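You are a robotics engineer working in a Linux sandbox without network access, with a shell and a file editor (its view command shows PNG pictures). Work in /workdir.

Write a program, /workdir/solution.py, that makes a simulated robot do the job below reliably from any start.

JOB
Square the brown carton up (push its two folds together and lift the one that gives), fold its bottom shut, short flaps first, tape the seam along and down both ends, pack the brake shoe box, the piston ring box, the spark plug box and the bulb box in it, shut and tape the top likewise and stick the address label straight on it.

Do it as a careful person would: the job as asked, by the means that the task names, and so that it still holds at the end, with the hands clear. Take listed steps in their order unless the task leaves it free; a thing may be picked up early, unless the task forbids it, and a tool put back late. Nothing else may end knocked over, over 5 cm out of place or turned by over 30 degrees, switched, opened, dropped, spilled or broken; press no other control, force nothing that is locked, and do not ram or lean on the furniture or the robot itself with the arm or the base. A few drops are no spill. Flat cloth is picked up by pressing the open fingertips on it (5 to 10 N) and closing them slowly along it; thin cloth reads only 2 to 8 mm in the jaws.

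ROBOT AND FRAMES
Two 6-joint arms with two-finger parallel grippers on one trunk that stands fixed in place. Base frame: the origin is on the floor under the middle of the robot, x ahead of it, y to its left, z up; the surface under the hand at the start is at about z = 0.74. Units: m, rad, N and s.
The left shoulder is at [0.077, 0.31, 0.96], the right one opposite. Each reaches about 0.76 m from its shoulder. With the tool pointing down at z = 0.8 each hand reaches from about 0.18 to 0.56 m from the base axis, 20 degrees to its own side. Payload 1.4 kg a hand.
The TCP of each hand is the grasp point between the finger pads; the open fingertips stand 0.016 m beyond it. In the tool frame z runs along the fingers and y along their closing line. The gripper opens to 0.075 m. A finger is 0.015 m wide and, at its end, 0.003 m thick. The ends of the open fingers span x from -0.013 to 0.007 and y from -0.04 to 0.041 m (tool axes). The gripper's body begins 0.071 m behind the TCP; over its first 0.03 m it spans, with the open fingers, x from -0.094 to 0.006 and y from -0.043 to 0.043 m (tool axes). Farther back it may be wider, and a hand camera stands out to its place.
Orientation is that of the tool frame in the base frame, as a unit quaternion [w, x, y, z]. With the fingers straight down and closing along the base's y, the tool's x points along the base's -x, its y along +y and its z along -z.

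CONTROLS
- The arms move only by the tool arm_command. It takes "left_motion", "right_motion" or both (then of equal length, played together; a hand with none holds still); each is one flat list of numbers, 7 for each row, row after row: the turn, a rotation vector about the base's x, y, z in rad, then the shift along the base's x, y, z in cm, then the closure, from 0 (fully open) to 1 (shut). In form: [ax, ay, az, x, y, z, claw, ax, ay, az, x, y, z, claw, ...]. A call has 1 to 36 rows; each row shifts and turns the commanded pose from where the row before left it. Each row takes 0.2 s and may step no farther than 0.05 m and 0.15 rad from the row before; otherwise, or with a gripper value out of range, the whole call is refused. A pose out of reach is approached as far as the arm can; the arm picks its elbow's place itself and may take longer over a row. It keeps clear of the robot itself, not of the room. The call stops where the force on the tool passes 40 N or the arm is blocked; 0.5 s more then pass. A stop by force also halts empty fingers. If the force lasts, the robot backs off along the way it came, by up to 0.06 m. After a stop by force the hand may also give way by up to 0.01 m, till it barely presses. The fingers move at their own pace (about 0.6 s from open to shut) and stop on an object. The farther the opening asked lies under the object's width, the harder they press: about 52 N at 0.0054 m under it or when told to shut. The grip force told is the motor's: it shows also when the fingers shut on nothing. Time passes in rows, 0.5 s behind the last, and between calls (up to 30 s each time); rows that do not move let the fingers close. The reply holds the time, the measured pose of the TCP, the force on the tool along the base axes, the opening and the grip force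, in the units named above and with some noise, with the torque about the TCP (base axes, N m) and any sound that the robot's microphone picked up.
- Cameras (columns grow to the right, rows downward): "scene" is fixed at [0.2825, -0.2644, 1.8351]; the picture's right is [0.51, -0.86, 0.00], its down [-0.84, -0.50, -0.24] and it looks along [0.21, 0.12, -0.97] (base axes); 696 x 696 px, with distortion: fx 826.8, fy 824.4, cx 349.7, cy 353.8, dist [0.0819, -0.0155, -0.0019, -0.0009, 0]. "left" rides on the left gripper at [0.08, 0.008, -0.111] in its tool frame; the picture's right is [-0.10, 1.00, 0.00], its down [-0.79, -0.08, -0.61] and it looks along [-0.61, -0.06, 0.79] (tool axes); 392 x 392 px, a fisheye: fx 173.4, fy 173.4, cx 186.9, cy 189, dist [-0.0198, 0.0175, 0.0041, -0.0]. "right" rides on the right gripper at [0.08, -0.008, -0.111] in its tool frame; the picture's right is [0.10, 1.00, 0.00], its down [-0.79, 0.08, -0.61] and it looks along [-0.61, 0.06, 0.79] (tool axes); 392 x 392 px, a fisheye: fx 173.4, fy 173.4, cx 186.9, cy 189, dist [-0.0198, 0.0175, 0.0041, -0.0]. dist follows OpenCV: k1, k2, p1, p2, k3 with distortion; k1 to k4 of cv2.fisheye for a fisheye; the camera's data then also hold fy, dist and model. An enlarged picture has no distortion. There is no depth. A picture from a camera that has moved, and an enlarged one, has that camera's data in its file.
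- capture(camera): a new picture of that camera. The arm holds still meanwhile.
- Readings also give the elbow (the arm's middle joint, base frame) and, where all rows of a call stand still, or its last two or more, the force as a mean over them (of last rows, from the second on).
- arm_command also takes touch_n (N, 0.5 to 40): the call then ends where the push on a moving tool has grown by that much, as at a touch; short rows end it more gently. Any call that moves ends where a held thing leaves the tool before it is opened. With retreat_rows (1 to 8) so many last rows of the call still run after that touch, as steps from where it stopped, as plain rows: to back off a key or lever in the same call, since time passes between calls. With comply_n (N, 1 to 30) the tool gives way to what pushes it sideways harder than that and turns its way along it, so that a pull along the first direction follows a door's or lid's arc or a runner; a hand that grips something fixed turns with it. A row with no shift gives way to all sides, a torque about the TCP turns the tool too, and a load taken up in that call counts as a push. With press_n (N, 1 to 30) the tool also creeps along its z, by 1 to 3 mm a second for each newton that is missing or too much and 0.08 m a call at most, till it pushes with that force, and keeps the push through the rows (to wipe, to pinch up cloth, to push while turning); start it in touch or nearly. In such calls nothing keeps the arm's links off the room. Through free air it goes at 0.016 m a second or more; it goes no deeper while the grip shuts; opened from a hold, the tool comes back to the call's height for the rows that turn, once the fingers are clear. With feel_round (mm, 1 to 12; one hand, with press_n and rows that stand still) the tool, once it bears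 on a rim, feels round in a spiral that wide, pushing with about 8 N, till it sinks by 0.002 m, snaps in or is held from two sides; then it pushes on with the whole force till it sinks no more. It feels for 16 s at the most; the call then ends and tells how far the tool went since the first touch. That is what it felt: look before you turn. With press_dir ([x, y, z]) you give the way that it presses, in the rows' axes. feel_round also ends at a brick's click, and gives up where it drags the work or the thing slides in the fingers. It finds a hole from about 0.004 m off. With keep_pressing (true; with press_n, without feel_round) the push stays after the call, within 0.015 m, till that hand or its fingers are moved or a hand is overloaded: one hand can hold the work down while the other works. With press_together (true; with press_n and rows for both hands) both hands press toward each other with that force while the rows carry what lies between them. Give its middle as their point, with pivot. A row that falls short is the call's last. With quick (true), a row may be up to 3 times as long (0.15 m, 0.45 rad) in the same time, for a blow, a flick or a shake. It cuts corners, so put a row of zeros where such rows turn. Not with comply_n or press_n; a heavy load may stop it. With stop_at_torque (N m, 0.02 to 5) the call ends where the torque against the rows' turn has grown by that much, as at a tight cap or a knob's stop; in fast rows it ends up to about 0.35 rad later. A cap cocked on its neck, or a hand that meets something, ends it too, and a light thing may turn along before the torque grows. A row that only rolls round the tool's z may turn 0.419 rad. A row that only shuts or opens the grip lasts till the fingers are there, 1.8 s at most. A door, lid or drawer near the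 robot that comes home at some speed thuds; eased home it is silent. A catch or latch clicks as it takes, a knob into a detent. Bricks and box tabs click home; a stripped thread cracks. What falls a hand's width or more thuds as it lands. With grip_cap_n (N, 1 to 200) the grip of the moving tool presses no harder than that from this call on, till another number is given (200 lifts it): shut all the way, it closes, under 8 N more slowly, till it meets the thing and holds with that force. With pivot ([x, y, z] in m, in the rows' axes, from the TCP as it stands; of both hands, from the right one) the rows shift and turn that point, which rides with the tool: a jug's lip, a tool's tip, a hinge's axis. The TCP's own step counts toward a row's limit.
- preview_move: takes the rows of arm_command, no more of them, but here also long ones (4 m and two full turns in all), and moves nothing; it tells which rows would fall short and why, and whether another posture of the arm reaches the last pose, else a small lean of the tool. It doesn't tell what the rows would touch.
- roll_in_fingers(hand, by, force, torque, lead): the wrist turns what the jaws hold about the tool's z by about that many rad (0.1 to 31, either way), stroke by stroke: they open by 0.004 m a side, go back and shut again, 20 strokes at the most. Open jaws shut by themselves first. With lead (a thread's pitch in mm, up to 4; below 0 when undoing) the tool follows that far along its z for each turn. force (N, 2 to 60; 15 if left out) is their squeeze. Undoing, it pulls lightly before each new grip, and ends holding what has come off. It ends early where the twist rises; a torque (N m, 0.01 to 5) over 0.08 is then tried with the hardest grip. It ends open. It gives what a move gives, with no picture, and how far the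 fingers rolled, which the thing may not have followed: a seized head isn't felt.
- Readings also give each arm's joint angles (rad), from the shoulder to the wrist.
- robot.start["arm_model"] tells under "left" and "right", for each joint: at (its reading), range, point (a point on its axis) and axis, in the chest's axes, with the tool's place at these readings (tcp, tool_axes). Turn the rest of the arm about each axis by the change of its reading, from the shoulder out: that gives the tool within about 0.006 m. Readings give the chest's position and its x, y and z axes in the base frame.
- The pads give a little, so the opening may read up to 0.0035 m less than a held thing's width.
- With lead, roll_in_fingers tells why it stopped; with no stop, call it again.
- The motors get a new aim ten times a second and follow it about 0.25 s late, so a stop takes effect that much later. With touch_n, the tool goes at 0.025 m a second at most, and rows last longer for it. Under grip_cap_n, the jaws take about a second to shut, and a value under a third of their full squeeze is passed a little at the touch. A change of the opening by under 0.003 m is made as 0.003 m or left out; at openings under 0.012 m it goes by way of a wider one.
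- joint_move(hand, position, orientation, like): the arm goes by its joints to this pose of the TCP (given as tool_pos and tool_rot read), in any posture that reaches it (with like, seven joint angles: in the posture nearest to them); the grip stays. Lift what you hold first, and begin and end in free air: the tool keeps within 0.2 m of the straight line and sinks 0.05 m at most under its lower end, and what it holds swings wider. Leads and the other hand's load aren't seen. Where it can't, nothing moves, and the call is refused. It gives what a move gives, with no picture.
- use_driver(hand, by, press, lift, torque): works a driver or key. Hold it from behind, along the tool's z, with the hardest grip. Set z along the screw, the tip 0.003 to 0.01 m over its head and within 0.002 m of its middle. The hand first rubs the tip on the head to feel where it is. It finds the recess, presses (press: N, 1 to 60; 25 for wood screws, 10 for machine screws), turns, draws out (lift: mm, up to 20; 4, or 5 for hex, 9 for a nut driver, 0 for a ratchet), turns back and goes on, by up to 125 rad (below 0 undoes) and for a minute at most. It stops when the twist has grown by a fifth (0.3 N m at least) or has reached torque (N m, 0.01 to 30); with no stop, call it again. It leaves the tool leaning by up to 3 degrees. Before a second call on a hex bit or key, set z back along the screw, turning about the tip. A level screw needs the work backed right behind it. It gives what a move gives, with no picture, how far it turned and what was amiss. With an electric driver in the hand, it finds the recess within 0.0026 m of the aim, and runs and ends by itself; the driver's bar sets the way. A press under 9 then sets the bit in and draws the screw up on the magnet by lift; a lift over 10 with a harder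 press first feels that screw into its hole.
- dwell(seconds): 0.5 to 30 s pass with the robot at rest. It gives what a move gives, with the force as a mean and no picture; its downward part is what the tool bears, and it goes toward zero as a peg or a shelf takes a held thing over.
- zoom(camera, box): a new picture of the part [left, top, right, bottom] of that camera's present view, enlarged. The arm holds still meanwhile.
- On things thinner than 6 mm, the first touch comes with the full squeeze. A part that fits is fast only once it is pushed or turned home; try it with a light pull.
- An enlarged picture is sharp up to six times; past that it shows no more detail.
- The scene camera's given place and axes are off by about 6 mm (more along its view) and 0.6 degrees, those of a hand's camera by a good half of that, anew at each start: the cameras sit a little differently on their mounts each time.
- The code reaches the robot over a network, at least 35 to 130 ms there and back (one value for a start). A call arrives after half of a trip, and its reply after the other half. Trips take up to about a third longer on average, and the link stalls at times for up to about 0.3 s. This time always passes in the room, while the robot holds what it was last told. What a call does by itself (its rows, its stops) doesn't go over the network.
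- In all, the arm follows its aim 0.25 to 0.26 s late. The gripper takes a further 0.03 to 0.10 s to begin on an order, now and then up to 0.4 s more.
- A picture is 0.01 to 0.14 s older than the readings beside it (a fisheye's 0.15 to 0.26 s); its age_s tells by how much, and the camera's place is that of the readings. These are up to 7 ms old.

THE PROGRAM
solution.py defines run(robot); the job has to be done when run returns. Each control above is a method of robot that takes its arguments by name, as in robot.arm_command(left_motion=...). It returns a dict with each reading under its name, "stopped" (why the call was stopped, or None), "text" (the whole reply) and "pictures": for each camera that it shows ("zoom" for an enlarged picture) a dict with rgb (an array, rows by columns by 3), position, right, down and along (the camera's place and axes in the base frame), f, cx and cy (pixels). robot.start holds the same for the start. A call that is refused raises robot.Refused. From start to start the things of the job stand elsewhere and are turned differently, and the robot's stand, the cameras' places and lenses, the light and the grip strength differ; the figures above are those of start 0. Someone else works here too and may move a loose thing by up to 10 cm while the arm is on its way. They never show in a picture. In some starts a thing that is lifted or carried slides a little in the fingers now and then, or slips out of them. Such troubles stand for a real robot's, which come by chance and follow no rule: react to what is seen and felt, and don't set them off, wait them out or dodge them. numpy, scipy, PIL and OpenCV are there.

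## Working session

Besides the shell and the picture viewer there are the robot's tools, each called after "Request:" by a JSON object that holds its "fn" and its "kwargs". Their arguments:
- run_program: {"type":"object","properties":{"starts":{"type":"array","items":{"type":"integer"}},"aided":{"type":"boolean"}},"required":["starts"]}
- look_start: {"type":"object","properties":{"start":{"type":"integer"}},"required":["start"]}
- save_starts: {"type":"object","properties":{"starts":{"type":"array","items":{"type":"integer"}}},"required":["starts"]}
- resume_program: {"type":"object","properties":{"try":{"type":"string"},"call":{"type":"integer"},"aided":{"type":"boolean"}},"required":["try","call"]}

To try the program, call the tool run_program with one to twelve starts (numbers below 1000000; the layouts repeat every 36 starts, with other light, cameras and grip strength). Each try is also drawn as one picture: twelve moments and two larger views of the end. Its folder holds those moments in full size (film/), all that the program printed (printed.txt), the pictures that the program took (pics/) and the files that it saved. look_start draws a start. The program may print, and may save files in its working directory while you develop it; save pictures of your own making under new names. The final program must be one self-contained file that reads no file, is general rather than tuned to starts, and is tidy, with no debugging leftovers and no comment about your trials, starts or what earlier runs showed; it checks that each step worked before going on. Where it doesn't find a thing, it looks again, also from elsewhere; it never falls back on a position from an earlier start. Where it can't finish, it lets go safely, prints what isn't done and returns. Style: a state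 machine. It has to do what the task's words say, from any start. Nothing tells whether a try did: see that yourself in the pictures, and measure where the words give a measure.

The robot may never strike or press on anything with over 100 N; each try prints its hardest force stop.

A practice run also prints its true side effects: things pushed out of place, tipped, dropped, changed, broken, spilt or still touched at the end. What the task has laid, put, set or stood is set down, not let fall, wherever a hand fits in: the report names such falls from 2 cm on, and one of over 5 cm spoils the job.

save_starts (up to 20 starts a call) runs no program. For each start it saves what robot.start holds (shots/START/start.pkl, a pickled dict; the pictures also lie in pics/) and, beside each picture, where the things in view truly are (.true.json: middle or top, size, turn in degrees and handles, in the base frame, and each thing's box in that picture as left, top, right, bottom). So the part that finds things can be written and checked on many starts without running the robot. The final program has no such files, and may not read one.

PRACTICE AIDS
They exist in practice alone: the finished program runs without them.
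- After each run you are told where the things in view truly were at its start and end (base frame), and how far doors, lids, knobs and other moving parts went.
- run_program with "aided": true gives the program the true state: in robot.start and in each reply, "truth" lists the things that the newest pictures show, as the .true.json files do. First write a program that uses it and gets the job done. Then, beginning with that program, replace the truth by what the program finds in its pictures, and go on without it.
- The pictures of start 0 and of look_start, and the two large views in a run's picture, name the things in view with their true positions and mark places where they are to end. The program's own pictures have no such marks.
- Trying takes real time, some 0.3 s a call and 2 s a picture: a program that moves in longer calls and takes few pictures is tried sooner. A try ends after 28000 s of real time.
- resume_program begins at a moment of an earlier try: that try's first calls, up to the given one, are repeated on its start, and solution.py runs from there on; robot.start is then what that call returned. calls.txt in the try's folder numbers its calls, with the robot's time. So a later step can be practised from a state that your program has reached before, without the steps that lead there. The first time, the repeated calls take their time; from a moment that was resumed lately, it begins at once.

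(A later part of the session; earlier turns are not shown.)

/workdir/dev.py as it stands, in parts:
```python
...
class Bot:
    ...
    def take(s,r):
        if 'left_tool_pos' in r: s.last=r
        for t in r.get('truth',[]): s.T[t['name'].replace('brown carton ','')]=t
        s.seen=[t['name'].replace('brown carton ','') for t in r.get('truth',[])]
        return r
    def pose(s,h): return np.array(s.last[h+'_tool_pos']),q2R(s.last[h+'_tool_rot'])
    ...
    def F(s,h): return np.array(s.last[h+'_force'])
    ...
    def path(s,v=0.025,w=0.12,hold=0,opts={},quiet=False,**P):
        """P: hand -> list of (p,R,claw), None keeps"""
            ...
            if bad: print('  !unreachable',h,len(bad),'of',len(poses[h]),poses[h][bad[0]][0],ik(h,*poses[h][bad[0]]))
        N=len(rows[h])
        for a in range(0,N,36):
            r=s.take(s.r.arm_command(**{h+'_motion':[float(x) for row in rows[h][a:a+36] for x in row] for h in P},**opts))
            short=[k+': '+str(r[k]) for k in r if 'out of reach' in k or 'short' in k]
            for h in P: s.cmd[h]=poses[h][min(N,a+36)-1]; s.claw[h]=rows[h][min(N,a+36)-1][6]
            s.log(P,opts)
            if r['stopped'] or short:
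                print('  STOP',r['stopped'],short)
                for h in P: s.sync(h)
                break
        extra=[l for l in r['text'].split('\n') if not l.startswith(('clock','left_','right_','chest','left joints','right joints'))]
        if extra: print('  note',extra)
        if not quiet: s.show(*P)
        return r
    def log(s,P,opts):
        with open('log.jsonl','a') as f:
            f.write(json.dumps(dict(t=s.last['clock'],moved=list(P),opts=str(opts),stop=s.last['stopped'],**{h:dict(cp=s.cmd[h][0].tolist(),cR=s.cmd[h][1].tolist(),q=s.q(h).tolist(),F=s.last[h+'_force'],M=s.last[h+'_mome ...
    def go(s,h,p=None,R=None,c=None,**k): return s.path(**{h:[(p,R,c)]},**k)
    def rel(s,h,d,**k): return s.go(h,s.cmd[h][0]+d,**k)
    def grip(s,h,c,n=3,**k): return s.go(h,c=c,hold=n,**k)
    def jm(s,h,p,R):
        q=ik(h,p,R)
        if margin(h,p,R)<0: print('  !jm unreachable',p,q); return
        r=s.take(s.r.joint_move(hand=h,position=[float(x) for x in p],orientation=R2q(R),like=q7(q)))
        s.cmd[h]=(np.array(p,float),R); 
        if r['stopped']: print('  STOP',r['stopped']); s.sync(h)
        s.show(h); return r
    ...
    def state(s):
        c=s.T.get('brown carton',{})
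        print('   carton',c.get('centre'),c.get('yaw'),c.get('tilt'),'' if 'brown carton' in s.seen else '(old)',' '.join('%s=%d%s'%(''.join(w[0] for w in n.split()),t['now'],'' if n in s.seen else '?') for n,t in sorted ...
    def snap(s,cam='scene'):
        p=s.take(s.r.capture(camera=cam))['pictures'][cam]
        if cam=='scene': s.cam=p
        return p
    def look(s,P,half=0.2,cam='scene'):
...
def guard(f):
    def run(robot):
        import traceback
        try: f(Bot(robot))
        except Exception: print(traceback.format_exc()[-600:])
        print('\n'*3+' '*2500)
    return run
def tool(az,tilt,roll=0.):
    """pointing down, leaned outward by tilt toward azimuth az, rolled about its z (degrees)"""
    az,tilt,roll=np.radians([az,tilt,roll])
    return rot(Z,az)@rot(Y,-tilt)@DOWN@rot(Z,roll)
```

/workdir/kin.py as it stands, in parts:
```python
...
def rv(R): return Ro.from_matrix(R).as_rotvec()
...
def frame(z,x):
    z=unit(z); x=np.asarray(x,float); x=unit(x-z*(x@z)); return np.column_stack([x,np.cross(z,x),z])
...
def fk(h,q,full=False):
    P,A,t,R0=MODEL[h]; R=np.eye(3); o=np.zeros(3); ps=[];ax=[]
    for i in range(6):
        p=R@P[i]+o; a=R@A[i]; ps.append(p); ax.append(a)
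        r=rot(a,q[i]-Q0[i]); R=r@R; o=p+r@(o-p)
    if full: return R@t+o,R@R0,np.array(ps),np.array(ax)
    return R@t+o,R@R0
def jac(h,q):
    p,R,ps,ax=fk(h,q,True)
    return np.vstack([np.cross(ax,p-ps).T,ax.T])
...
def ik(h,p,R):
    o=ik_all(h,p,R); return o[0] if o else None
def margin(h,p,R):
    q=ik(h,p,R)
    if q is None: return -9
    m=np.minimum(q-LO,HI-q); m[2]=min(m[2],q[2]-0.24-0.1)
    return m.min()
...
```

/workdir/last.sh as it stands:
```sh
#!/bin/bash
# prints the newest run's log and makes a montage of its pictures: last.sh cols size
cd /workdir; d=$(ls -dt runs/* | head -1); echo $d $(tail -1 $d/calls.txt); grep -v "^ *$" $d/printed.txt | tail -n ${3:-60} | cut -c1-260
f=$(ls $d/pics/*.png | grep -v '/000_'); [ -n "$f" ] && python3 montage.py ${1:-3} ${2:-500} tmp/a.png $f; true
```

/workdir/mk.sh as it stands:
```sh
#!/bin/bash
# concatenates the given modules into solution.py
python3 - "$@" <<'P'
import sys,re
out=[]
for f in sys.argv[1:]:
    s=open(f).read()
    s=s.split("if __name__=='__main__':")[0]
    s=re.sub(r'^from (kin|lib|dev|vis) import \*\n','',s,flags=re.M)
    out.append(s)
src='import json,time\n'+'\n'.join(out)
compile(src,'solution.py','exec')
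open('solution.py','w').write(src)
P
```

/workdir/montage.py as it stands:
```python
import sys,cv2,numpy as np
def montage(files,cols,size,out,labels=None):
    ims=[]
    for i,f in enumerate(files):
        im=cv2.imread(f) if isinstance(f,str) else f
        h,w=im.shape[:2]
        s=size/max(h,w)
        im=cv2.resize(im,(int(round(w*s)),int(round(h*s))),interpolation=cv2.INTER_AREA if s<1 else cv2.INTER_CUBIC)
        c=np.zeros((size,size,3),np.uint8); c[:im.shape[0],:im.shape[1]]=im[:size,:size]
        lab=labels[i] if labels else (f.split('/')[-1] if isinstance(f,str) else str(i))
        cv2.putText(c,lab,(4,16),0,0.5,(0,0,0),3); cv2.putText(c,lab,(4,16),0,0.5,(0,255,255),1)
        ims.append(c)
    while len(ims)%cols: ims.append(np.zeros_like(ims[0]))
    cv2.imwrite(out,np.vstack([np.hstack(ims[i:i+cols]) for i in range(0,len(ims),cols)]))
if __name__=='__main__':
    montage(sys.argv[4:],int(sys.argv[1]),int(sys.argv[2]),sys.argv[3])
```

Request:
{"fn": "run_program", "kwargs": {"starts": [10], "aided": true}}

```text
start 10: the program ran to its end; ended at 21 s after 19 calls; force stops 0; side effects: none; picture: runs/007_start10/film.png
truly, at the start (base frame, m): brown carton middle [0.4, -0.215, 0.742], turned -90.0 degrees; brake shoe box middle [0.279, 0.111, 0.758], turned -106.0 degrees; brown carton inside top [0.355, -0.215, 0.828], turned -90.0 degrees; piston ring box middle [0.457, 0.172, 0.75], turned -83.0 degrees; spark plug box middle [0.553, -0.05, 0.752], turned -141.0 degrees; bulb box middle [0.384, -0.035, 0.759], turned 98.0 degrees; address label middle [0.585, 0.1, 0.815], turned -90.0 degrees; brown carton left bottom flap middle [0.31, -0.18, 0.749], turned to 0.0 degrees (shut 90.0, open 0.0); brown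 carton front bottom flap middle [0.306, -0.215, 0.742], turned to 0.0 degrees (shut 90.0, open 0.0); brown carton left wall middle [0.4, -0.18, 0.749], turned to 2.0 degrees (shut 90.0, open 0.0); brown carton left top flap middle [0.49, -0.18, 0.749], turned to 0.0 degrees (shut 90.0, open 0.0); brown carton back bottom flap middle [0.306, -0.385, 0.752], turned to 0.0 degrees (shut 90.0, open 0.0); brown carton front top flap middle [0.494, -0.215, 0.742], turned to 0.0 degrees (shut 90.0, open 0.0); brown carton back wall middle [0.4, -0.385, 0.752], turned to 178.0 degrees (shut 90.0, open 0.0); brown carton back top flap middle [0.494, -0.385, 0.752], turned to 0.0 degrees (shut 90.0, open 0.0)
truly, at the end (base frame, m): brown carton middle [0.4, -0.215, 0.742], turned -90.0 degrees; brake shoe box middle [0.279, 0.111, 0.758], turned -106.0 degrees; brown carton inside top [0.355, -0.215, 0.828], turned -90.0 degrees; piston ring box middle [0.457, 0.172, 0.75], turned -83.0 degrees; spark plug box middle [0.553, -0.05, 0.752], turned -141.0 degrees; bulb box middle [0.382, -0.035, 0.759], turned 97.0 degrees; address label middle [0.585, 0.1, 0.815], turned -90.0 degrees; red tape gun middle [0.434, -0.646, 0.769], turned 10.0 degrees; brown carton left wall middle [0.4, -0.18, 0.749], turned to 2.0 degrees (shut 90.0, open 0.0); brown carton left top flap middle [0.49, -0.18, 0.749], turned to 0.0 degrees (shut 90.0, open 0.0); brown carton left bottom flap middle [0.31, -0.18, 0.749], turned to 0.0 degrees (shut 90.0, open 0.0); brown carton back wall middle [0.4, -0.385, 0.752], turned to 178.0 degrees (shut 90.0, open 0.0); brown carton front top flap middle [0.494, -0.215, 0.742], turned to 0.0 degrees (shut 90.0, open 0.0); brown carton front bottom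 flap middle [0.306, -0.215, 0.742], turned to 0.0 degrees (shut 90.0, open 0.0); brown carton back top flap middle [0.494, -0.385, 0.752], turned to 0.0 degrees (shut 90.0, open 0.0); brown carton back bottom flap middle [0.306, -0.385, 0.752], turned to 0.0 degrees (shut 90.0, open 0.0)
truly, parts that move: brown carton left bottom flap turns from 90 (shut) to 0 (open) degrees: 0 at the start, 0 to 0 on the way, 0 at the end; brown carton front bottom flap turns from 90 (shut) to 0 (open) degrees: 0 at the start, 0 to 0 on the way, 0 at the end; brown carton left wall turns from 90 (shut) to 0 (open) degrees: 2 at the start, 2 to 2 on the way, 2 at the end; brown carton left top flap turns from 90 (shut) to 0 (open) degrees: 0 at the start, 0 to 0 on the way, 0 at the end; brown carton back bottom flap turns from 90 (shut) to 0 (open) degrees: 0 at the start, 0 to 0 on the way, 0 at the end; brown carton front top flap turns from 90 (shut) to 0 (open) degrees: 0 at the start, 0 to 0 on the way, 0 at the end; brown carton back wall turns from 90 (shut) to 0 (open) degrees: 178 at the start, 178 to 178 on the way, 178 at the end; brown carton back top flap turns from 90 (shut) to 0 (open) degrees: 0 at the start, 0 to 0 on the way, 0 at the end
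```

```bash
cd /workdir; ./last.sh 3 500
```

```text
runs/007_start10 19 20.5 s capture
1.2 | l [0.292 0.414 0.952] e[0 0 0] r[0 0 0] F[0 0 0] w7.9
2.6 | r [ 0.331 -0.214  0.956] e[0 0 0] r[0 0 0] F[ 0 -1  0] w7.9
  !jm unreachable [ 0.3956 -0.0625  0.8547] [0.8084 0.5897 1.6242 0.6552 1.7123 2.3457]
4.1 | r [ 0.382 -0.539  0.854] e[-14  -2   0] r[-1  2  1] F[-5  3  0] w7.9
9.3 | l [ 0.4   -0.062  0.796] e[ 5  0 12] r[-1 -1  0] F[-6  6  1] w7.9 | r [ 0.396 -0.546  0.795] e[ 0 -9 11] r[-2  0  0] F[0 0 2] w7.9
  STOP stopped in row 2 (left hand): the force on the tool changed by as much as was asked; the commanded pose now lies on the row's line, as far along as the tool got []
  note ["stopped in row 2 (left hand): the force on the tool changed by as much as was asked; the commanded pose now lies on the row's line, as far along as the tool got"]
11.3 | l [ 0.401 -0.062  0.796] e[0 0 0] r[0 0 0] F[0 0 4] w7.9
13.9 | r [ 0.4   -0.551  0.758] e[  4 -14  24] r[-3 -1  0] F[0 0 4] w7.9
  !unreachable left 3 of 3 [ 0.4011 -0.0706  0.7963] [0.764  1.3918 0.3003 1.4326 1.5648 0.7701]
  STOP None ["left hand out of reach, approached as far as the arm can: row 2 (row 2: the arm can't take that pose from this posture; short by 0.007 m and 0.0 rad)"]
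  note ["left hand out of reach, approached as far as the arm can: row 2 (row 2: the arm can't take that pose from this posture; short by 0.007 m and 0.0 rad)"]
14.9 | l [ 0.407 -0.071  0.803] e[0 0 0] r[0 0 0] F[-3  4  1] w7.9 | r [ 0.4   -0.549  0.758] e[0 0 0] r[0 0 0] F[ 0 -6  7] w7.9
   carton [0.4, -0.215, 0.742] -90.0 0  bbf=0 btf=0 bw=178 fbf=0 ftf=0 lbf=0 ltf=0 lw=2
  !unreachable left 1 of 1 [ 0.4072 -0.0761  0.8034] None
  STOP None ["left hand out of reach, approached as far as the arm can: row 1 (row 1: the arm can't take that pose from this posture; short by 0.004 m and 0.0 rad)"]
  note ["left hand out of reach, approached as far as the arm can: row 1 (row 1: the arm can't take that pose from this posture; short by 0.004 m and 0.0 rad)"]
16.0 | l [ 0.406 -0.072  0.805] e[0 0 0] r[0 0 0] F[-3  3  1] w7.9 | r [ 0.4   -0.549  0.758] e[0 0 0] r[0 0 0] F[-1 -8  6] w7.9
   carton [0.4, -0.215, 0.742] -90.0 0  bbf=0 btf=0 bw=178 fbf=0 ftf=0 lbf=0 ltf=0 lw=2
  !unreachable left 1 of 1 [ 0.4061 -0.077   0.8051] None
  STOP None ["left hand out of reach, approached as far as the arm can: row 1 (row 1: the arm can't take that pose from this posture; short by 0.004 m and 0.0 rad)"]
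  note ["left hand out of reach, approached as far as the arm can: row 1 (row 1: the arm can't take that pose from this posture; short by 0.004 m and 0.0 rad)"]
16.8 | l [ 0.405 -0.073  0.805] e[0 0 0] r[0 0 0] F[-2  2  2] w7.9 | r [ 0.4   -0.549  0.758] e[0 0 0] r[0 0 0] F[-1 -8  7] w7.9
   carton [0.4, -0.215, 0.742] -90.0 0  bbf=0 btf=0 bw=178 fbf=0 ftf=0 lbf=0 ltf=0 lw=2
  !unreachable left 1 of 1 [ 0.4051 -0.0777  0.8052] None
  STOP None ["left hand out of reach, approached as far as the arm can: row 1 (row 1: the arm can't take that pose from this posture; short by 0.004 m and 0.0 rad)"]
  note ["left hand out of reach, approached as far as the arm can: row 1 (row 1: the arm can't take that pose from this posture; short by 0.004 m and 0.0 rad)"]
17.7 | l [ 0.404 -0.074  0.804] e[0 0 0] r[0 0 0] F[0 2 2] w7.9 | r [ 0.4   -0.548  0.758] e[0 0 0] r[0 0 0] F[-2 -8  7] w7.9
   carton [0.4, -0.215, 0.742] -90.0 0  bbf=0 btf=0 bw=178 fbf=0 ftf=0 lbf=0 ltf=0 lw=2
  !unreachable left 1 of 1 [ 0.4044 -0.0785  0.8042] None
  STOP None ["left hand out of reach, approached as far as the arm can: row 1 (row 1: the arm can't take that pose from this posture; short by 0.004 m and 0.0 rad)"]
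  note ["left hand out of reach, approached as far as the arm can: row 1 (row 1: the arm can't take that pose from this posture; short by 0.004 m and 0.0 rad)"]
18.5 | l [ 0.403 -0.075  0.804] e[0 0 0] r[0 0 0] F[-1  1  1] w7.9 | r [ 0.4   -0.547  0.758] e[0 0 0] r[0 0 0] F[-2 -9  6] w8.3
   carton [0.4, -0.215, 0.742] -90.0 0  bbf=0 btf=0 bw=178 fbf=0 ftf=0 lbf=0 ltf=0 lw=2
  !unreachable left 1 of 1 [ 0.4034 -0.0797  0.8041] None
  STOP None ["left hand out of reach, approached as far as the arm can: row 1 (row 1: the arm can't take that pose from this posture; short by 0.004 m and 0.0 rad)"]
  note ["left hand out of reach, approached as far as the arm can: row 1 (row 1: the arm can't take that pose from this posture; short by 0.004 m and 0.0 rad)"]
19.3 | l [ 0.403 -0.076  0.804] e[0 0 0] r[0 0 0] F[0 2 2] w7.9 | r [ 0.401 -0.546  0.757] e[0 0 0] r[0 0 0] F[-2 -8  7] w8.3
   carton [0.4, -0.215, 0.742] -90.0 0  bbf=0 btf=0 bw=178 fbf=0 ftf=0 lbf=0 ltf=0 lw=2
  !unreachable left 1 of 1 [ 0.4026 -0.0807  0.8042] None
  STOP None ["left hand out of reach, approached as far as the arm can: row 1 (row 1: the arm can't take that pose from this posture; short by 0.004 m and 0.0 rad)"]
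  note ["left hand out of reach, approached as far as the arm can: row 1 (row 1: the arm can't take that pose from this posture; short by 0.004 m and 0.0 rad)"]
20.1 | l [ 0.401 -0.078  0.804] e[0 0 0] r[0 0 0] F[0 2 1] w7.9 | r [ 0.402 -0.542  0.757] e[0 0 0] r[0 0 0] F[-1 -8  4] w8.3
   carton [0.4, -0.215, 0.742] -90.0 0  bbf=0 btf=0 bw=178 fbf=0 ftf=0 lbf=0 ltf=0 lw=2
```

View /workdir/tmp/a.png

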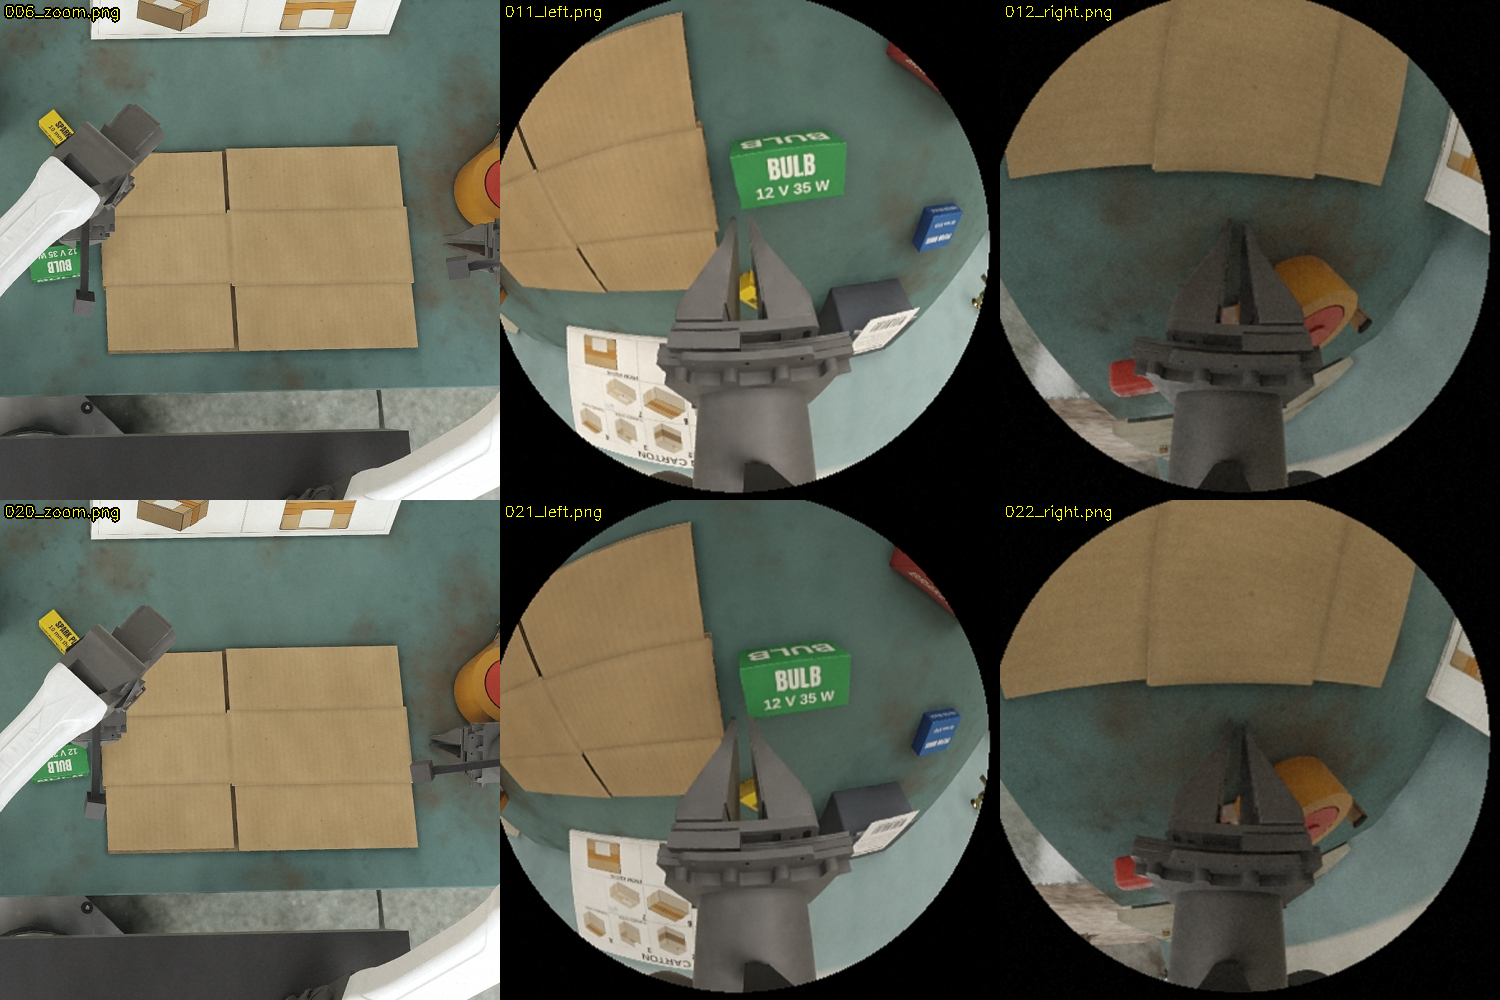

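```bash
cd /workdir; ls runs/007_start10; cat > stiff.py <<'E'
from kin import *
import json,glob,sys
D=[];T=[]
for f in sys.argv[1:]:
    for l in open(f):
        e=json.loads(l)
        if e['stop']: continue
        for h in e['moved']:
            d=e[h]; qc=ik(h,np.array(d['cp']),np.array(d['cR']))
            if qc is None: continue
            q=np.array(d['q']); tau=jac(h,q).T@np.r_[d['F'],d['M']]
            D.append(q-qc);T.append(tau)
            if len(sys.argv)<3: print(h[0],np.round(q-qc,3),np.round(tau,2))
D=np.array(D);T=np.array(T)
print('K',(D*T).sum(0)/(D*D).sum(0),[round(np.corrcoef(D[:,i],T[:,i])[0,1],2) for i in range(6)])
E
python3 stiff.py runs/007_start10/log.jsonl | head -12
```

```text
calls.txt
film
film.png
log.jsonl
pics
printed.txt
solution.py
l [-0.001 -0.001 -0.    -0.001 -0.001  0.   ] [-0.06  0.08  0.11  0.06  0.05 -0.05]
r [-0.     0.001 -0.002  0.001  0.    -0.   ] [-0.27 -0.01  0.07  0.09  0.2  -0.08]
l [-0.004 -0.051  0.05  -0.029  0.004 -0.009] [ 0.04  1.03  1.89  2.06  0.08 -0.37]
r [-0.007 -0.026 -0.014  0.015  0.018 -0.011] [ 0.13 -0.56 -0.12  0.19 -0.11 -0.02]
r [-0.008 -0.058 -0.016  0.027  0.018 -0.013] [-0.17 -1.47 -0.71  0.07 -0.22  0.04]
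r [-0.049 -0.033 -0.073  0.037  0.018 -0.046] [-2.11 -3.62 -3.17 -1.09  0.24  0.02]
r [-0.007  0.003 -0.006 -0.006  0.     0.002] [-2.95 -3.56 -3.18 -1.13  0.54 -0.03]
r [-0.006  0.003 -0.006 -0.005  0.005  0.001] [-3.07 -3.72 -3.29 -1.15  0.55  0.  ]
r [-0.004 -0.002  0.002 -0.013  0.009 -0.002] [-3.07 -3.87 -3.36 -1.17  0.58 -0.04]
r [-0.002 -0.001 -0.001 -0.008  0.014 -0.001] [-3.57 -3.38 -3.2  -1.25  0.9  -0.07]
r [-0.001  0.001 -0.005 -0.004  0.009 -0.001] [-3.31 -3.85 -3.43 -1.25  0.75 -0.04]
r [ 0.002 -0.002  0.001 -0.007  0.007  0.002] [-3.06 -2.59 -2.9  -1.27  0.85 -0.07]
```

```bash
cd /workdir; python3 - <<'E'
s=open('dev.py').read()
s=s.replace("print('  STOP',r['stopped'],short)","print('  STOP',(r['stopped'] or '')[:90],[x[:130] for x in short] or '')")
s=s.replace("'left joints','right joints'))]","'left joints','right joints','stopped in')) and 'out of reach' not in l]")
s=s.replace("print('\\n'*3+' '*2500)","print('\\n'*3+' '*1600)")
open('dev.py','w').write(s)
E
cat > exp.py <<'E'
from dev import *
@guard
def run(b):
    rg=np.random.default_rng(1)
    b.grip('right',1,0,quiet=True)
    b.go('right',[0.38,-0.3,0.86],tool(0,10),hold=3)
    def e(tag):
        q=b.q('right'); qc=ik('right',*b.cmd['right']); tau=jac('right',q).T@np.r_[b.F('right'),b.last['right_moment']]
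        print(tag,'%.1f'%b.last['clock'],np.round((q-qc)*1000).astype(int),np.round(tau,1),np.round((b.pose('right')[0]-b.cmd['right'][0])*1000).astype(int),np.round(b.F('right')))
    for d in ([0,0,.05],[0,0,-.05],[.05,0,0],[-.05,0,0],[0,.05,0],[0,-.05,0]):
        b.rel('right',np.array(d),quiet=True); e(d)
        b.take(b.r.dwell(seconds=0.5)); e('  dw')
        b.take(b.r.dwell(seconds=3)); e('  dw')
    b.go('right',[0.38,-0.3,0.78],quiet=True,hold=3);e('')
    for i in range(7):
        b.rel('right',-0.01*Z,quiet=True,hold=2); e('dn')
    b.take(b.r.dwell(seconds=5)); e('  dw')
    for i in range(3):
        b.rel('right',0.02*Z,quiet=True,hold=2); e('up')
    b.rel('right',0.1*Z,quiet=True)
    for i in range(40):
        while True:
            p=np.array([rg.uniform(.3,.55),rg.uniform(-.5,-.1),rg.uniform(.88,1.05)]); R=tool(rg.uniform(-30,30),rg.uniform(10,60),rg.uniform(-60,60))
            if margin('right',p,R)>0.3: break
        b.go('right',p,R,hold=2,quiet=True)
E
./mk.sh kin.py dev.py exp.py
```

```text
(no output)
```

Request:
{"fn": "run_program", "kwargs": {"starts": [10]}}

```text
start 10: the program ran to its end; ended at 187 s after 73 calls; force stops 1, the hardest at 42 N; side effects: none; picture: runs/008_start10/film.png
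truly, at the start (base frame, m): brown carton middle [0.4, -0.215, 0.742], turned -90.0 degrees; brake shoe box middle [0.279, 0.111, 0.758], turned -106.0 degrees; brown carton inside top [0.355, -0.215, 0.828], turned -90.0 degrees; piston ring box middle [0.457, 0.172, 0.75], turned -83.0 degrees; spark plug box middle [0.553, -0.05, 0.752], turned -141.0 degrees; bulb box middle [0.384, -0.035, 0.759], turned 98.0 degrees; address label middle [0.585, 0.1, 0.815], turned -90.0 degrees; brown carton left bottom flap middle [0.31, -0.18, 0.749], turned to 0.0 degrees (shut 90.0, open 0.0); brown carton front bottom flap middle [0.306, -0.215, 0.742], turned to 0.0 degrees (shut 90.0, open 0.0); brown carton left wall middle [0.4, -0.18, 0.749], turned to 2.0 degrees (shut 90.0, open 0.0); brown carton left top flap middle [0.49, -0.18, 0.749], turned to 0.0 degrees (shut 90.0, open 0.0); brown carton back bottom flap middle [0.306, -0.385, 0.752], turned to 0.0 degrees (shut 90.0, open 0.0); brown carton front top flap middle [0.494, -0.215, 0.742], turned to 0.0 degrees (shut 90.0, open 0.0); brown carton back wall middle [0.4, -0.385, 0.752], turned to 178.0 degrees (shut 90.0, open 0.0); brown carton back top flap middle [0.494, -0.385, 0.752], turned to 0.0 degrees (shut 90.0, open 0.0)
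truly, at the end (base frame, m): brown carton middle [0.4, -0.216, 0.742], turned -90.0 degrees; brake shoe box middle [0.279, 0.111, 0.758], turned -106.0 degrees; brown carton inside top [0.356, -0.216, 0.828], turned -90.0 degrees; piston ring box middle [0.457, 0.172, 0.75], turned -83.0 degrees; spark plug box middle [0.553, -0.05, 0.752], turned -141.0 degrees; bulb box middle [0.384, -0.035, 0.759], turned 98.0 degrees; address label middle [0.585, 0.1, 0.815], turned -90.0 degrees; brown carton back bottom flap middle [0.307, -0.386, 0.752], turned to 0.0 degrees (shut 90.0, open 0.0); brown carton back wall middle [0.4, -0.386, 0.752], turned to 178.0 degrees (shut 90.0, open 0.0); brown carton front bottom flap middle [0.306, -0.216, 0.742], turned to 0.1 degrees (shut 90.0, open 0.0); brown carton back top flap middle [0.494, -0.386, 0.752], turned to 0.0 degrees (shut 90.0, open 0.0); brown carton left bottom flap middle [0.31, -0.181, 0.749], turned to 0.0 degrees (shut 90.0, open 0.0); brown carton left wall middle [0.4, -0.181, 0.749], turned to 2.0 degrees (shut 90.0, open 0.0); brown carton front top flap middle [0.494, -0.216, 0.742], turned to 0.1 degrees (shut 90.0, open 0.0); brown carton left top flap middle [0.49, -0.181, 0.749], turned to 0.0 degrees (shut 90.0, open 0.0); red tape gun middle [0.434, -0.646, 0.769], turned 10.0 degrees
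truly, parts that move: brown carton left bottom flap turns from 90 (shut) to 0 (open) degrees: 0 at the start, 0 to 0 on the way, 0 at the end; brown carton front bottom flap turns from 90 (shut) to 0 (open) degrees: 0 at the start, 0 to 0.1 on the way, 0.1 at the end; brown carton left wall turns from 90 (shut) to 0 (open) degrees: 2 at the start, 2 to 2 on the way, 2 at the end; brown carton left top flap turns from 90 (shut) to 0 (open) degrees: 0 at the start, 0 to 0 on the way, 0 at the end; brown carton back bottom flap turns from 90 (shut) to 0 (open) degrees: 0 at the start, 0 to 0 on the way, 0 at the end; brown carton front top flap turns from 90 (shut) to 0 (open) degrees: 0 at the start, 0 to 0.1 on the way, 0.1 at the end; brown carton back wall turns from 90 (shut) to 0 (open) degrees: 178 at the start, 178 to 178 on the way, 178 at the end; brown carton back top flap turns from 90 (shut) to 0 (open) degrees: 0 at the start, 0 to 0 on the way, 0 at the end
o far: 1, the hardest at 42 N']
  note ['stops so far: 1, the hardest at 42 N']
  note ['stops so far: 1, the hardest at 42 N']
  note ['stops so far: 1, the hardest at 42 N']
  note ['stops so far: 1, the hardest at 42 N']
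  note ['stops so far: 1, the hardest at 42 N']
  note ['stops so far: 1, the hardest at 42 N']
  note ['stops so far: 1, the hardest at 42 N']
  note ['stops so far: 1, the hardest at 42 N']
  note ['stops so far: 1, the hardest at 42 N']
  note ['stops so far: 1, the hardest at 42 N']
  note ['stops so far: 1, the hardest at 42 N']
  note ['stops so far: 1, the hardest at 42 N']
  note ['stops so far: 1, the hardest at 42 N']
  note ['stops so far: 1, the hardest at 42 N']
  note ['stops so far: 1, the hardest at 42 N']
  note ['stops so far: 1, the hardest at 42 N']
  note ['stops so far: 1, the hardest at 42 N']
  note ['stops so far: 1, the hardest at 42 N']
```

```bash
cd /workdir; ./last.sh 3 500; d=$(ls -dt runs/* | head -1); python3 stiff.py $d/log.jsonl $d/log.jsonl;  python3 stiff.py $d/log.jsonl | tail -15
```

```text
runs/008_start10 73 187.2 s arm_command
  dw 34.3 [  5  19 -11  10  14  12] [ 0.2 -0.4 -1.5 -1.  -0.1  0.1] [-1  0 -3] [4. 1. 0.]
  dw 37.9 [  5  19 -10  10  14  12] [ 0.2 -0.4 -1.4 -0.9 -0.1  0.1] [-1 -1 -3] [4. 1. 0.]
 39.9 [  3 -17 -11  14  14  10] [ 0.3 -0.5 -0.5 -0.2 -0.1  0.1] [ 4 -1  7] [1. 1. 1.]
dn 41.2 [  3 -20 -11  12  14  10] [-0.2 -0.4 -0.   0.2  0.1  0. ] [ 6 -1  8] [-1. -0.  2.]
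dn 42.4 [  3 -23 -12  23  12   9] [ 0.1 -1.3 -0.6  0.2 -0.   0.1] [ 4 -1  9] [-0.  1.  5.]
dn 43.6 [  3 -50 -18  56  12   9] [ 0.  -3.1 -1.   0.7  0.   0.1] [ 4 -1 18] [-2.  0. 12.]
dn 44.8 [  3 -78 -23  89  12   9] [-0.1 -5.2 -1.5  1.2  0.1  0.1] [ 4 -1 28] [-5.  0. 20.]
dn 46.0 [   3 -106  -28  126   12    9] [ 0.1 -7.7 -2.2  1.8  0.   0. ] [ 4  0 37] [-7.  0. 30.]
dn 47.2 [   3 -124  -34  162   12    9] [ 0.3 -8.9 -2.4  2.2 -0.1  0.1] [ 3  0 43] [-8.  1. 35.]
  STOP stopped in row 3 (right hand): the force on the tool passed its limit at 42 N (the reading 
  note ['stops so far: 1, the hardest at 42 N']
dn 48.3 [ 0 -1  2 -2  0 -1] [-0.1 -0.9 -0.4  0.1  0.  -0. ] [0 0 0] [-0. -0.  3.]
  dw 53.9 [ 0 -1  2 -2  0 -1] [-0.  -1.2 -0.5  0.1  0.  -0. ] [0 0 0] [-0. -0.  4.]
  note ['stops so far: 1, the hardest at 42 N']
up 55.1 [  0  44  20 -21   0  -1] [ 0.1  0.7  0.3 -0.2 -0.  -0. ] [-11   0 -17] [ 0.  0. -3.]
  note ['stops so far: 1, the hardest at 42 N']
up 56.4 [  0  34  25 -20   0  -1] [ 0.1  0.7  0.4 -0.1 -0.1  0. ] [-10   0 -15] [ 0.  0. -2.]
  note ['stops so far: 1, the hardest at 42 N']
up 57.6 [  0  31  27 -21   0  -1] [ 0.2  0.5  0.4 -0.  -0.1  0.1] [-10   0 -15] [-0.  1. -2.]
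  note ['stops so far: 1, the hardest at 42 N']
  note ['stops so far: 1, the hardest at 42 N']
  note ['stops so far: 1, the hardest at 42 N']
  note ['stops so far: 1, the hardest at 42 N']
  note ['stops so far: 1, the hardest at 42 N']
  note ['stops so far: 1, the hardest at 42 N']
  note ['stops so far: 1, the hardest at 42 N']
  note ['stops so far: 1, the hardest at 42 N']
  note ['stops so far: 1, the hardest at 42 N']
  note ['stops so far: 1, the hardest at 42 N']
  note ['stops so far: 1, the hardest at 42 N']
  note ['stops so far: 1, the hardest at 42 N']
  note ['stops so far: 1, the hardest at 42 N']
  note ['stops so far: 1, the hardest at 42 N']
  note ['stops so far: 1, the hardest at 42 N']
  note ['stops so far: 1, the hardest at 42 N']
  note ['stops so far: 1, the hardest at 42 N']
  note ['stops so far: 1, the hardest at 42 N']
  note ['stops so far: 1, the hardest at 42 N']
  note ['stops so far: 1, the hardest at 42 N']
  note ['stops so far: 1, the hardest at 42 N']
  note ['stops so far: 1, the hardest at 42 N']
  note ['stops so far: 1, the hardest at 42 N']
  note ['stops so far: 1, the hardest at 42 N']
  note ['stops so far: 1, the hardest at 42 N']
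  note ['stops so far: 1, the hardest at 42 N']
  note ['stops so far: 1, the hardest at 42 N']
  note ['stops so far: 1, the hardest at 42 N']
  note ['stops so far: 1, the hardest at 42 N']
  note ['stops so far: 1, the hardest at 42 N']
  note ['stops so far: 1, the hardest at 42 N']
  note ['stops so far: 1, the hardest at 42 N']
  note ['stops so far: 1, the hardest at 42 N']
  note ['stops so far: 1, the hardest at 42 N']
  note ['stops so far: 1, the hardest at 42 N']
  note ['stops so far: 1, the hardest at 42 N']
  note ['stops so far: 1, the hardest at 42 N']
  note ['stops so far: 1, the hardest at 42 N']
  note ['stops so far: 1, the hardest at 42 N']
  note ['stops so far: 1, the hardest at 42 N']
  note ['stops so far: 1, the hardest at 42 N']
K [14.6353 37.9645 45.4576  5.0288 -0.4255  3.2822] [np.float64(0.35), np.float64(0.69), np.float64(0.82), np.float64(0.14), np.float64(-0.09), np.float64(0.45)]
r [ 0.007  0.034 -0.018  0.017  0.015 -0.021] [-0.08 -0.13 -1.12 -0.81  0.1   0.02]
r [-0.01  -0.005  0.014 -0.007 -0.03  -0.021] [ 0.02  0.7   1.74  1.1  -0.03 -0.22]
r [-0.007  0.035  0.004  0.007 -0.018  0.024] [-0.8   0.62  0.83  0.24  0.17 -0.04]
r [ 0.013 -0.018  0.035 -0.025  0.033  0.022] [-0.04  0.89  1.97  1.39 -0.05  0.24]
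r [ 0.01   0.044 -0.03   0.039  0.022 -0.02 ] [-0.01 -0.25 -1.59 -1.25  0.1  -0.01]
r [-0.003  0.012 -0.029  0.017 -0.009 -0.009] [-0.22 -0.38 -0.27 -0.02  0.11 -0.08]
r [ 0.024  0.021  0.006 -0.004  0.042  0.01 ] [ 0.2   0.42  0.3  -0.06 -0.06  0.08]
r [ 0.    -0.004  0.011 -0.001 -0.     0.019] [-0.72  0.29  1.63  1.11  0.29 -0.  ]
r [-0.008  0.036 -0.021 -0.003  0.008 -0.012] [-0.21 -0.48 -1.65 -1.13  0.17  0.03]
r [ 0.007  0.002  0.02  -0.01   0.017  0.004] [ 0.35  0.48  1.33  0.81 -0.04  0.02]
r [ 0.006  0.022 -0.005  0.003  0.014  0.02 ] [-0.22 -0.24 -1.05 -0.69  0.14 -0.08]
r [ 0.01   0.011  0.008  0.027  0.02  -0.028] [ 0.59  0.49  1.41  0.8  -0.15 -0.02]
r [ 0.004 -0.015  0.031  0.003  0.044  0.014] [-0.56  0.34  1.65  1.03  0.29  0.14]
r [ 0.023  0.027 -0.007 -0.024  0.035  0.009] [ 0.16 -0.19 -0.87 -0.65 -0.05 -0.01]
K [14.6353 37.9645 45.4576  5.0288 -0.4255  3.2822] [np.float64(0.35), np.float64(0.69), np.float64(0.82), np.float64(0.14), np.float64(-0.09), np.float64(0.45)]
```

```bash
cd /workdir; head -17 runs/008_start10/printed.txt; sed -i "s/'right joints','stopped in'))/'right joints','stopped in','stops so far'))/" dev.py; python3 - <<'E'
from kin import *
import json
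E=[];D=[]
for l in open('runs/008_start10/log.jsonl'):
    e=json.loads(l); d=e['right']
    if e['t']>60:
        p,R=fk('right',d['q']); E.append(np.r_[(p-d['cp'])*1000,np.degrees(rv(R@np.array(d['cR']).T))]); D.append(np.array(d['q'])-ik('right',np.array(d['cp']),np.array(d['cR'])))
E=np.array(E);print(E.mean(0),E.std(0)); print(np.mean(D,0),np.std(D,0))
E
```

```text
3.6 | r [ 0.382 -0.297  0.868] e[2 3 8] r[ 0 -1  0] F[-1  1  2] w0.0
[0, 0, 0.05] 4.6 [  7  20  15 -35  -4   9] [ 0.3  0.4  0.2 -0.1 -0.2  0.1] [  3   3 -10] [ 0.  1. -2.]
  dw 5.7 [ 7 18 15 -8 -4  9] [ 0.4  0.6  0.4 -0.1 -0.2  0.1] [-3  3 -9] [ 0.  1. -2.]
  dw 9.3 [ 7 17 13 -8 -2  9] [ 0.2  0.4  0.3 -0.  -0.1  0.1] [-3  3 -8] [-0.  1. -2.]
[0, 0, -0.05] 10.3 [  7 -14 -13  38  -2   9] [ 0.1 -0.4 -0.2  0.1 -0.1  0.1] [-3  3  8] [-0.  0.  2.]
  dw 11.4 [  7 -13 -13  10  -2   9] [ 0.2 -0.6 -0.5 -0.  -0.1  0. ] [4 3 7] [0. 1. 2.]
  dw 15.1 [  7 -13 -13  10  -2   9] [ 0.2 -0.4 -0.4 -0.1 -0.1  0. ] [3 3 7] [0. 0. 2.]
[0.05, 0, 0] 16.1 [  7 -24  20 -29  -2   9] [-0.1  0.3  1.1  0.8 -0.   0. ] [3 3 4] [-4. -0.  0.]
  dw 17.2 [  5 -23  18 -11  -2   9] [ 0.1  0.5  1.4  1.  -0.1  0. ] [-1  3  4] [-4.  0. -0.]
  dw 20.8 [  5 -23  17 -11  -2   9] [ 0.3  0.3  1.5  1.2 -0.2  0.1] [-1  3  4] [-5.  1.  0.]
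[-0.05, 0, 0] 21.8 [  5  22 -16  28  -2   9] [ 0.1 -0.4 -1.3 -0.8 -0.1  0. ] [-3  3 -3] [4. 0. 0.]
  dw 22.9 [  5  20 -16  12  -2   9] [-0.1 -0.2 -1.2 -0.9 -0.   0. ] [ 1  3 -3] [ 4. -0. -0.]
  dw 26.5 [  5  20 -15  12  -2   9] [-0.3 -0.5 -1.5 -0.9  0.1 -0. ] [ 0  3 -3] [ 4. -1.  1.]
[0, 0.05, 0] 27.5 [ -3   7   1   6 -16 -26] [ 0.2  0.2  0.2  0.1 -0.1  0. ] [-3  0 -2] [-0.  1. -1.]
  dw 28.6 [-1  7  1  6 -9 -8] [ 0.2 -0.  -0.   0.  -0.1 -0.1] [-3  0 -2] [0. 0. 0.]
  dw 32.2 [-1  7  1  6 -9 -8] [-0.2  0.2  0.1 -0.1  0.1 -0.1] [-3  0 -2] [ 0. -1. -1.]
[0, -0.05, 0] 33.2 [  5  20 -11  10  14  28] [-0.  -0.3 -1.4 -1.  -0.   0.1] [ 0  1 -3] [ 4.  0. -0.]
[-2.3864 -0.1551 -5.5961 -0.2006  1.017  -0.0087] [4.0989 2.3354 4.7727 0.7492 0.9795 0.9451]
[ 0.0015  0.0053  0.0115 -0.0015  0.0059 -0.0009] [0.009  0.0209 0.0236 0.0169 0.0208 0.0166]
```

```bash
cd /workdir; python3 - <<'E'
s=open('dev.py').read()
s=s.replace("    def grip(s,","""    def settle(s,n=2,**T):
        for i in range(n):
            P={}
            for h,(p,R) in T.items():
                pm,Rm=s.pose(h); P[h]=[(s.cmd[h][0]+p-pm,R@Rm.T@s.cmd[h][1])]
            s.path(**P,hold=1,quiet=True)
        print('  settled',[(h[0],np.round((s.pose(h)[0]-T[h][0])*1000).astype(int)) for h in T])
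    def grip(s,""")
s+='''
def tip(P,R): return np.asarray(P)-0.016*R[:,2]+0.002*R[:,0]
def carton(b):
    c=b.T['brown carton']; a=np.radians(c['yaw']); u=np.array([np.cos(a),np.sin(a),0]); w=np.cross(Z,u)
    O=np.array(c['centre']); O[2]=0.74
    return O,u,w
'''
open('dev.py','w').write(s)
E
cat > exp.py <<'E'
from dev import *
@guard
def run(b):
    O,u,w=carton(b)
    A=O-0.12*u; B=O+0.12*u; C=B+0.168*u
    RL=frame(-Z+0.35*w+0.5*u,-w); RR=frame(-Z-0.35*u+0.3*w,-u)
    b.path(left=[(None,None,1)],right=[(None,None,1)],quiet=True)
    b.jm('left',tip(A-0.025*u+0.12*Z,RL),RL); b.jm('right',tip(C+0.025*u+0.12*Z,RR),RR)
    T=dict(left=(tip(A-0.025*u+0.02*Z,RL),RL),right=(tip(C+0.025*u+0.02*Z,RR),RR))
    b.path(**{h:[T[h]] for h in H},hold=2); b.settle(**T)
    b.path(left=[(b.cmd['left'][0]-0.024*Z,)],right=[(b.cmd['right'][0]-0.024*Z,)],v=0.01,hold=1)
    b.path(left=[(b.cmd['left'][0]+0.025*u,)],right=[(b.cmd['right'][0]-0.025*u,)],v=0.01); b.state()
    b.snap('left'); b.snap('right')
    for i in range(6):
        b.path(left=[(b.cmd['left'][0]+0.01*u,)],right=[(b.cmd['right'][0]-0.01*u,)],v=0.005); b.state()
    b.look(O+0.08*u,0.35);b.snap('left'); b.snap('right')
E
./mk.sh kin.py dev.py exp.py
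```

```text
(no output)
```

Request:
{"fn": "run_program", "kwargs": {"starts": [20], "aided": true}}

```text
start 20: the program ran to its end; ended at 17 s after 19 calls; force stops 0; side effects: spares carton is still touched; spares carton right is still touched; picture: runs/009_start20/film.png
truly, at the start (base frame, m): brown carton middle [0.45, -0.165, 0.742], turned -90.0 degrees; brake shoe box middle [0.313, 0.063, 0.758], turned -77.0 degrees; brown carton inside top [0.405, -0.165, 0.828], turned -90.0 degrees; piston ring box middle [0.407, 0.212, 0.75], turned 168.0 degrees; spark plug box middle [0.509, 0.239, 0.752], turned 155.0 degrees; bulb box middle [0.638, -0.043, 0.759], turned 2.0 degrees; address label middle [0.635, 0.15, 0.815], turned -90.0 degrees; brown carton front bottom flap middle [0.356, -0.165, 0.742], turned to 0.0 degrees (shut 90.0, open 0.0); brown carton left bottom flap middle [0.36, -0.13, 0.749], turned to 0.0 degrees (shut 90.0, open 0.0); brown carton left wall middle [0.45, -0.13, 0.749], turned to 2.0 degrees (shut 90.0, open 0.0); brown carton back bottom flap middle [0.356, -0.335, 0.752], turned to 0.0 degrees (shut 90.0, open 0.0); brown carton back wall middle [0.45, -0.335, 0.752], turned to 178.0 degrees (shut 90.0, open 0.0); brown carton left top flap middle [0.54, -0.13, 0.749], turned to 0.0 degrees (shut 90.0, open 0.0); brown carton front top flap middle [0.544, -0.165, 0.742], turned to 0.0 degrees (shut 90.0, open 0.0); brown carton back top flap middle [0.544, -0.335, 0.752], turned to 0.0 degrees (shut 90.0, open 0.0); label feeder middle [0.661, 0.15, 0.777], turned -90.0 degrees
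truly, at the end (base frame, m): brown carton middle [0.455, -0.172, 0.742], turned -88.0 degrees; brake shoe box middle [0.313, 0.063, 0.758], turned -77.0 degrees; brown carton inside top [0.41, -0.173, 0.828], turned -88.0 degrees; piston ring box middle [0.407, 0.212, 0.75], turned 168.0 degrees; spark plug box middle [0.509, 0.239, 0.752], turned 155.0 degrees; bulb box middle [0.638, -0.043, 0.759], turned 2.0 degrees; address label middle [0.635, 0.15, 0.815], turned -90.0 degrees; brown carton left wall middle [0.454, -0.136, 0.749], turned to 2.0 degrees (shut 90.0, open 0.0); brown carton back wall middle [0.46, -0.341, 0.752], turned to 178.0 degrees (shut 90.0, open 0.0); brown carton left bottom flap middle [0.364, -0.139, 0.749], turned to 0.0 degrees (shut 90.0, open 0.0); red tape gun middle [0.484, -0.596, 0.769], turned 10.0 degrees; brown carton left top flap middle [0.544, -0.134, 0.749], turned to 0.0 degrees (shut 90.0, open 0.0); brown carton back bottom flap middle [0.367, -0.344, 0.752], turned to 0.0 degrees (shut 90.0, open 0.0); brown carton front bottom flap middle [0.361, -0.175, 0.742], turned to 0.0 degrees (shut 90.0, open 0.0); brown carton front top flap middle [0.549, -0.168, 0.742], turned to 0.0 degrees (shut 90.0, open 0.0); brown carton back top flap middle [0.554, -0.338, 0.752], turned to 0.0 degrees (shut 90.0, open 0.0)
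truly, parts that move: brown carton front bottom flap turns from 90 (shut) to 0 (open) degrees: 0 at the start, 0 to 0 on the way, 0 at the end; brown carton left bottom flap turns from 90 (shut) to 0 (open) degrees: 0 at the start, 0 to 0 on the way, 0 at the end; brown carton left wall turns from 90 (shut) to 0 (open) degrees: 2 at the start, 2 to 2 on the way, 2 at the end; brown carton back bottom flap turns from 90 (shut) to 0 (open) degrees: 0 at the start, 0 to 0 on the way, 0 at the end; brown carton back wall turns from 90 (shut) to 0 (open) degrees: 178 at the start, 178 to 178 on the way, 178 at the end; brown carton left top flap turns from 90 (shut) to 0 (open) degrees: 0 at the start, 0 to 0 on the way, 0 at the end; brown carton front top flap turns from 90 (shut) to 0 (open) degrees: 0 at the start, 0 to 0 on the way, 0 at the end; brown carton back top flap turns from 90 (shut) to 0 (open) degrees: 0 at the start, 0 to 0 on the way, 0 at the end
 r[1 0 1] F[-6 10  9] w0.0 | r [ 0.454 -0.467  0.758] e[  9 -48  16] r[-6 -3 -3] F[ -4 -12   9] w0.0
   carton [0.451, -0.172, 0.742] -90.0 0  bbf=0 btf=0 bw=178 fbf=0 ftf=0 lbf=0 ltf=0 lw=2
14.5 | l [ 0.449 -0.046  0.754] e[ 8 29 16] r[2 0 1] F[-8 13 11] w0.0 | r [ 0.454 -0.466  0.757] e[  9 -57  15] r[-7 -3 -4] F[ -4 -13   8] w0.0
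   carton [0.451, -0.172, 0.742] -90.0 0  bbf=0 btf=0 bw=178 fbf=0 ftf=0 lbf=0 ltf=0 lw=2
15.5 | l [ 0.449 -0.047  0.754] e[ 8 38 17] r[4 1 1] F[-8 16 13] w0.0 | r [ 0.458 -0.465  0.756] e[ 13 -66  14] r[-9 -4 -5] F[ -5 -14  10] w0.0
   carton [0.452, -0.172, 0.742] -89.0 0  bbf=0 btf=0 bw=178 fbf=0 ftf=0 lbf=0 ltf=0 lw=2
16.5 | l [ 0.449 -0.048  0.754] e[ 8 47 17] r[6 2 2] F[-8 18 15] w0.0 | r [ 0.464 -0.463  0.755] e[ 19 -74  13] r[-11  -5  -5] F[ -4 -15   8] w0.0
   carton [0.455, -0.172, 0.742] -88.0 0  bbf=0 btf=0 bw=178 fbf=0 ftf=0 lbf=0 ltf=0 lw=2
```

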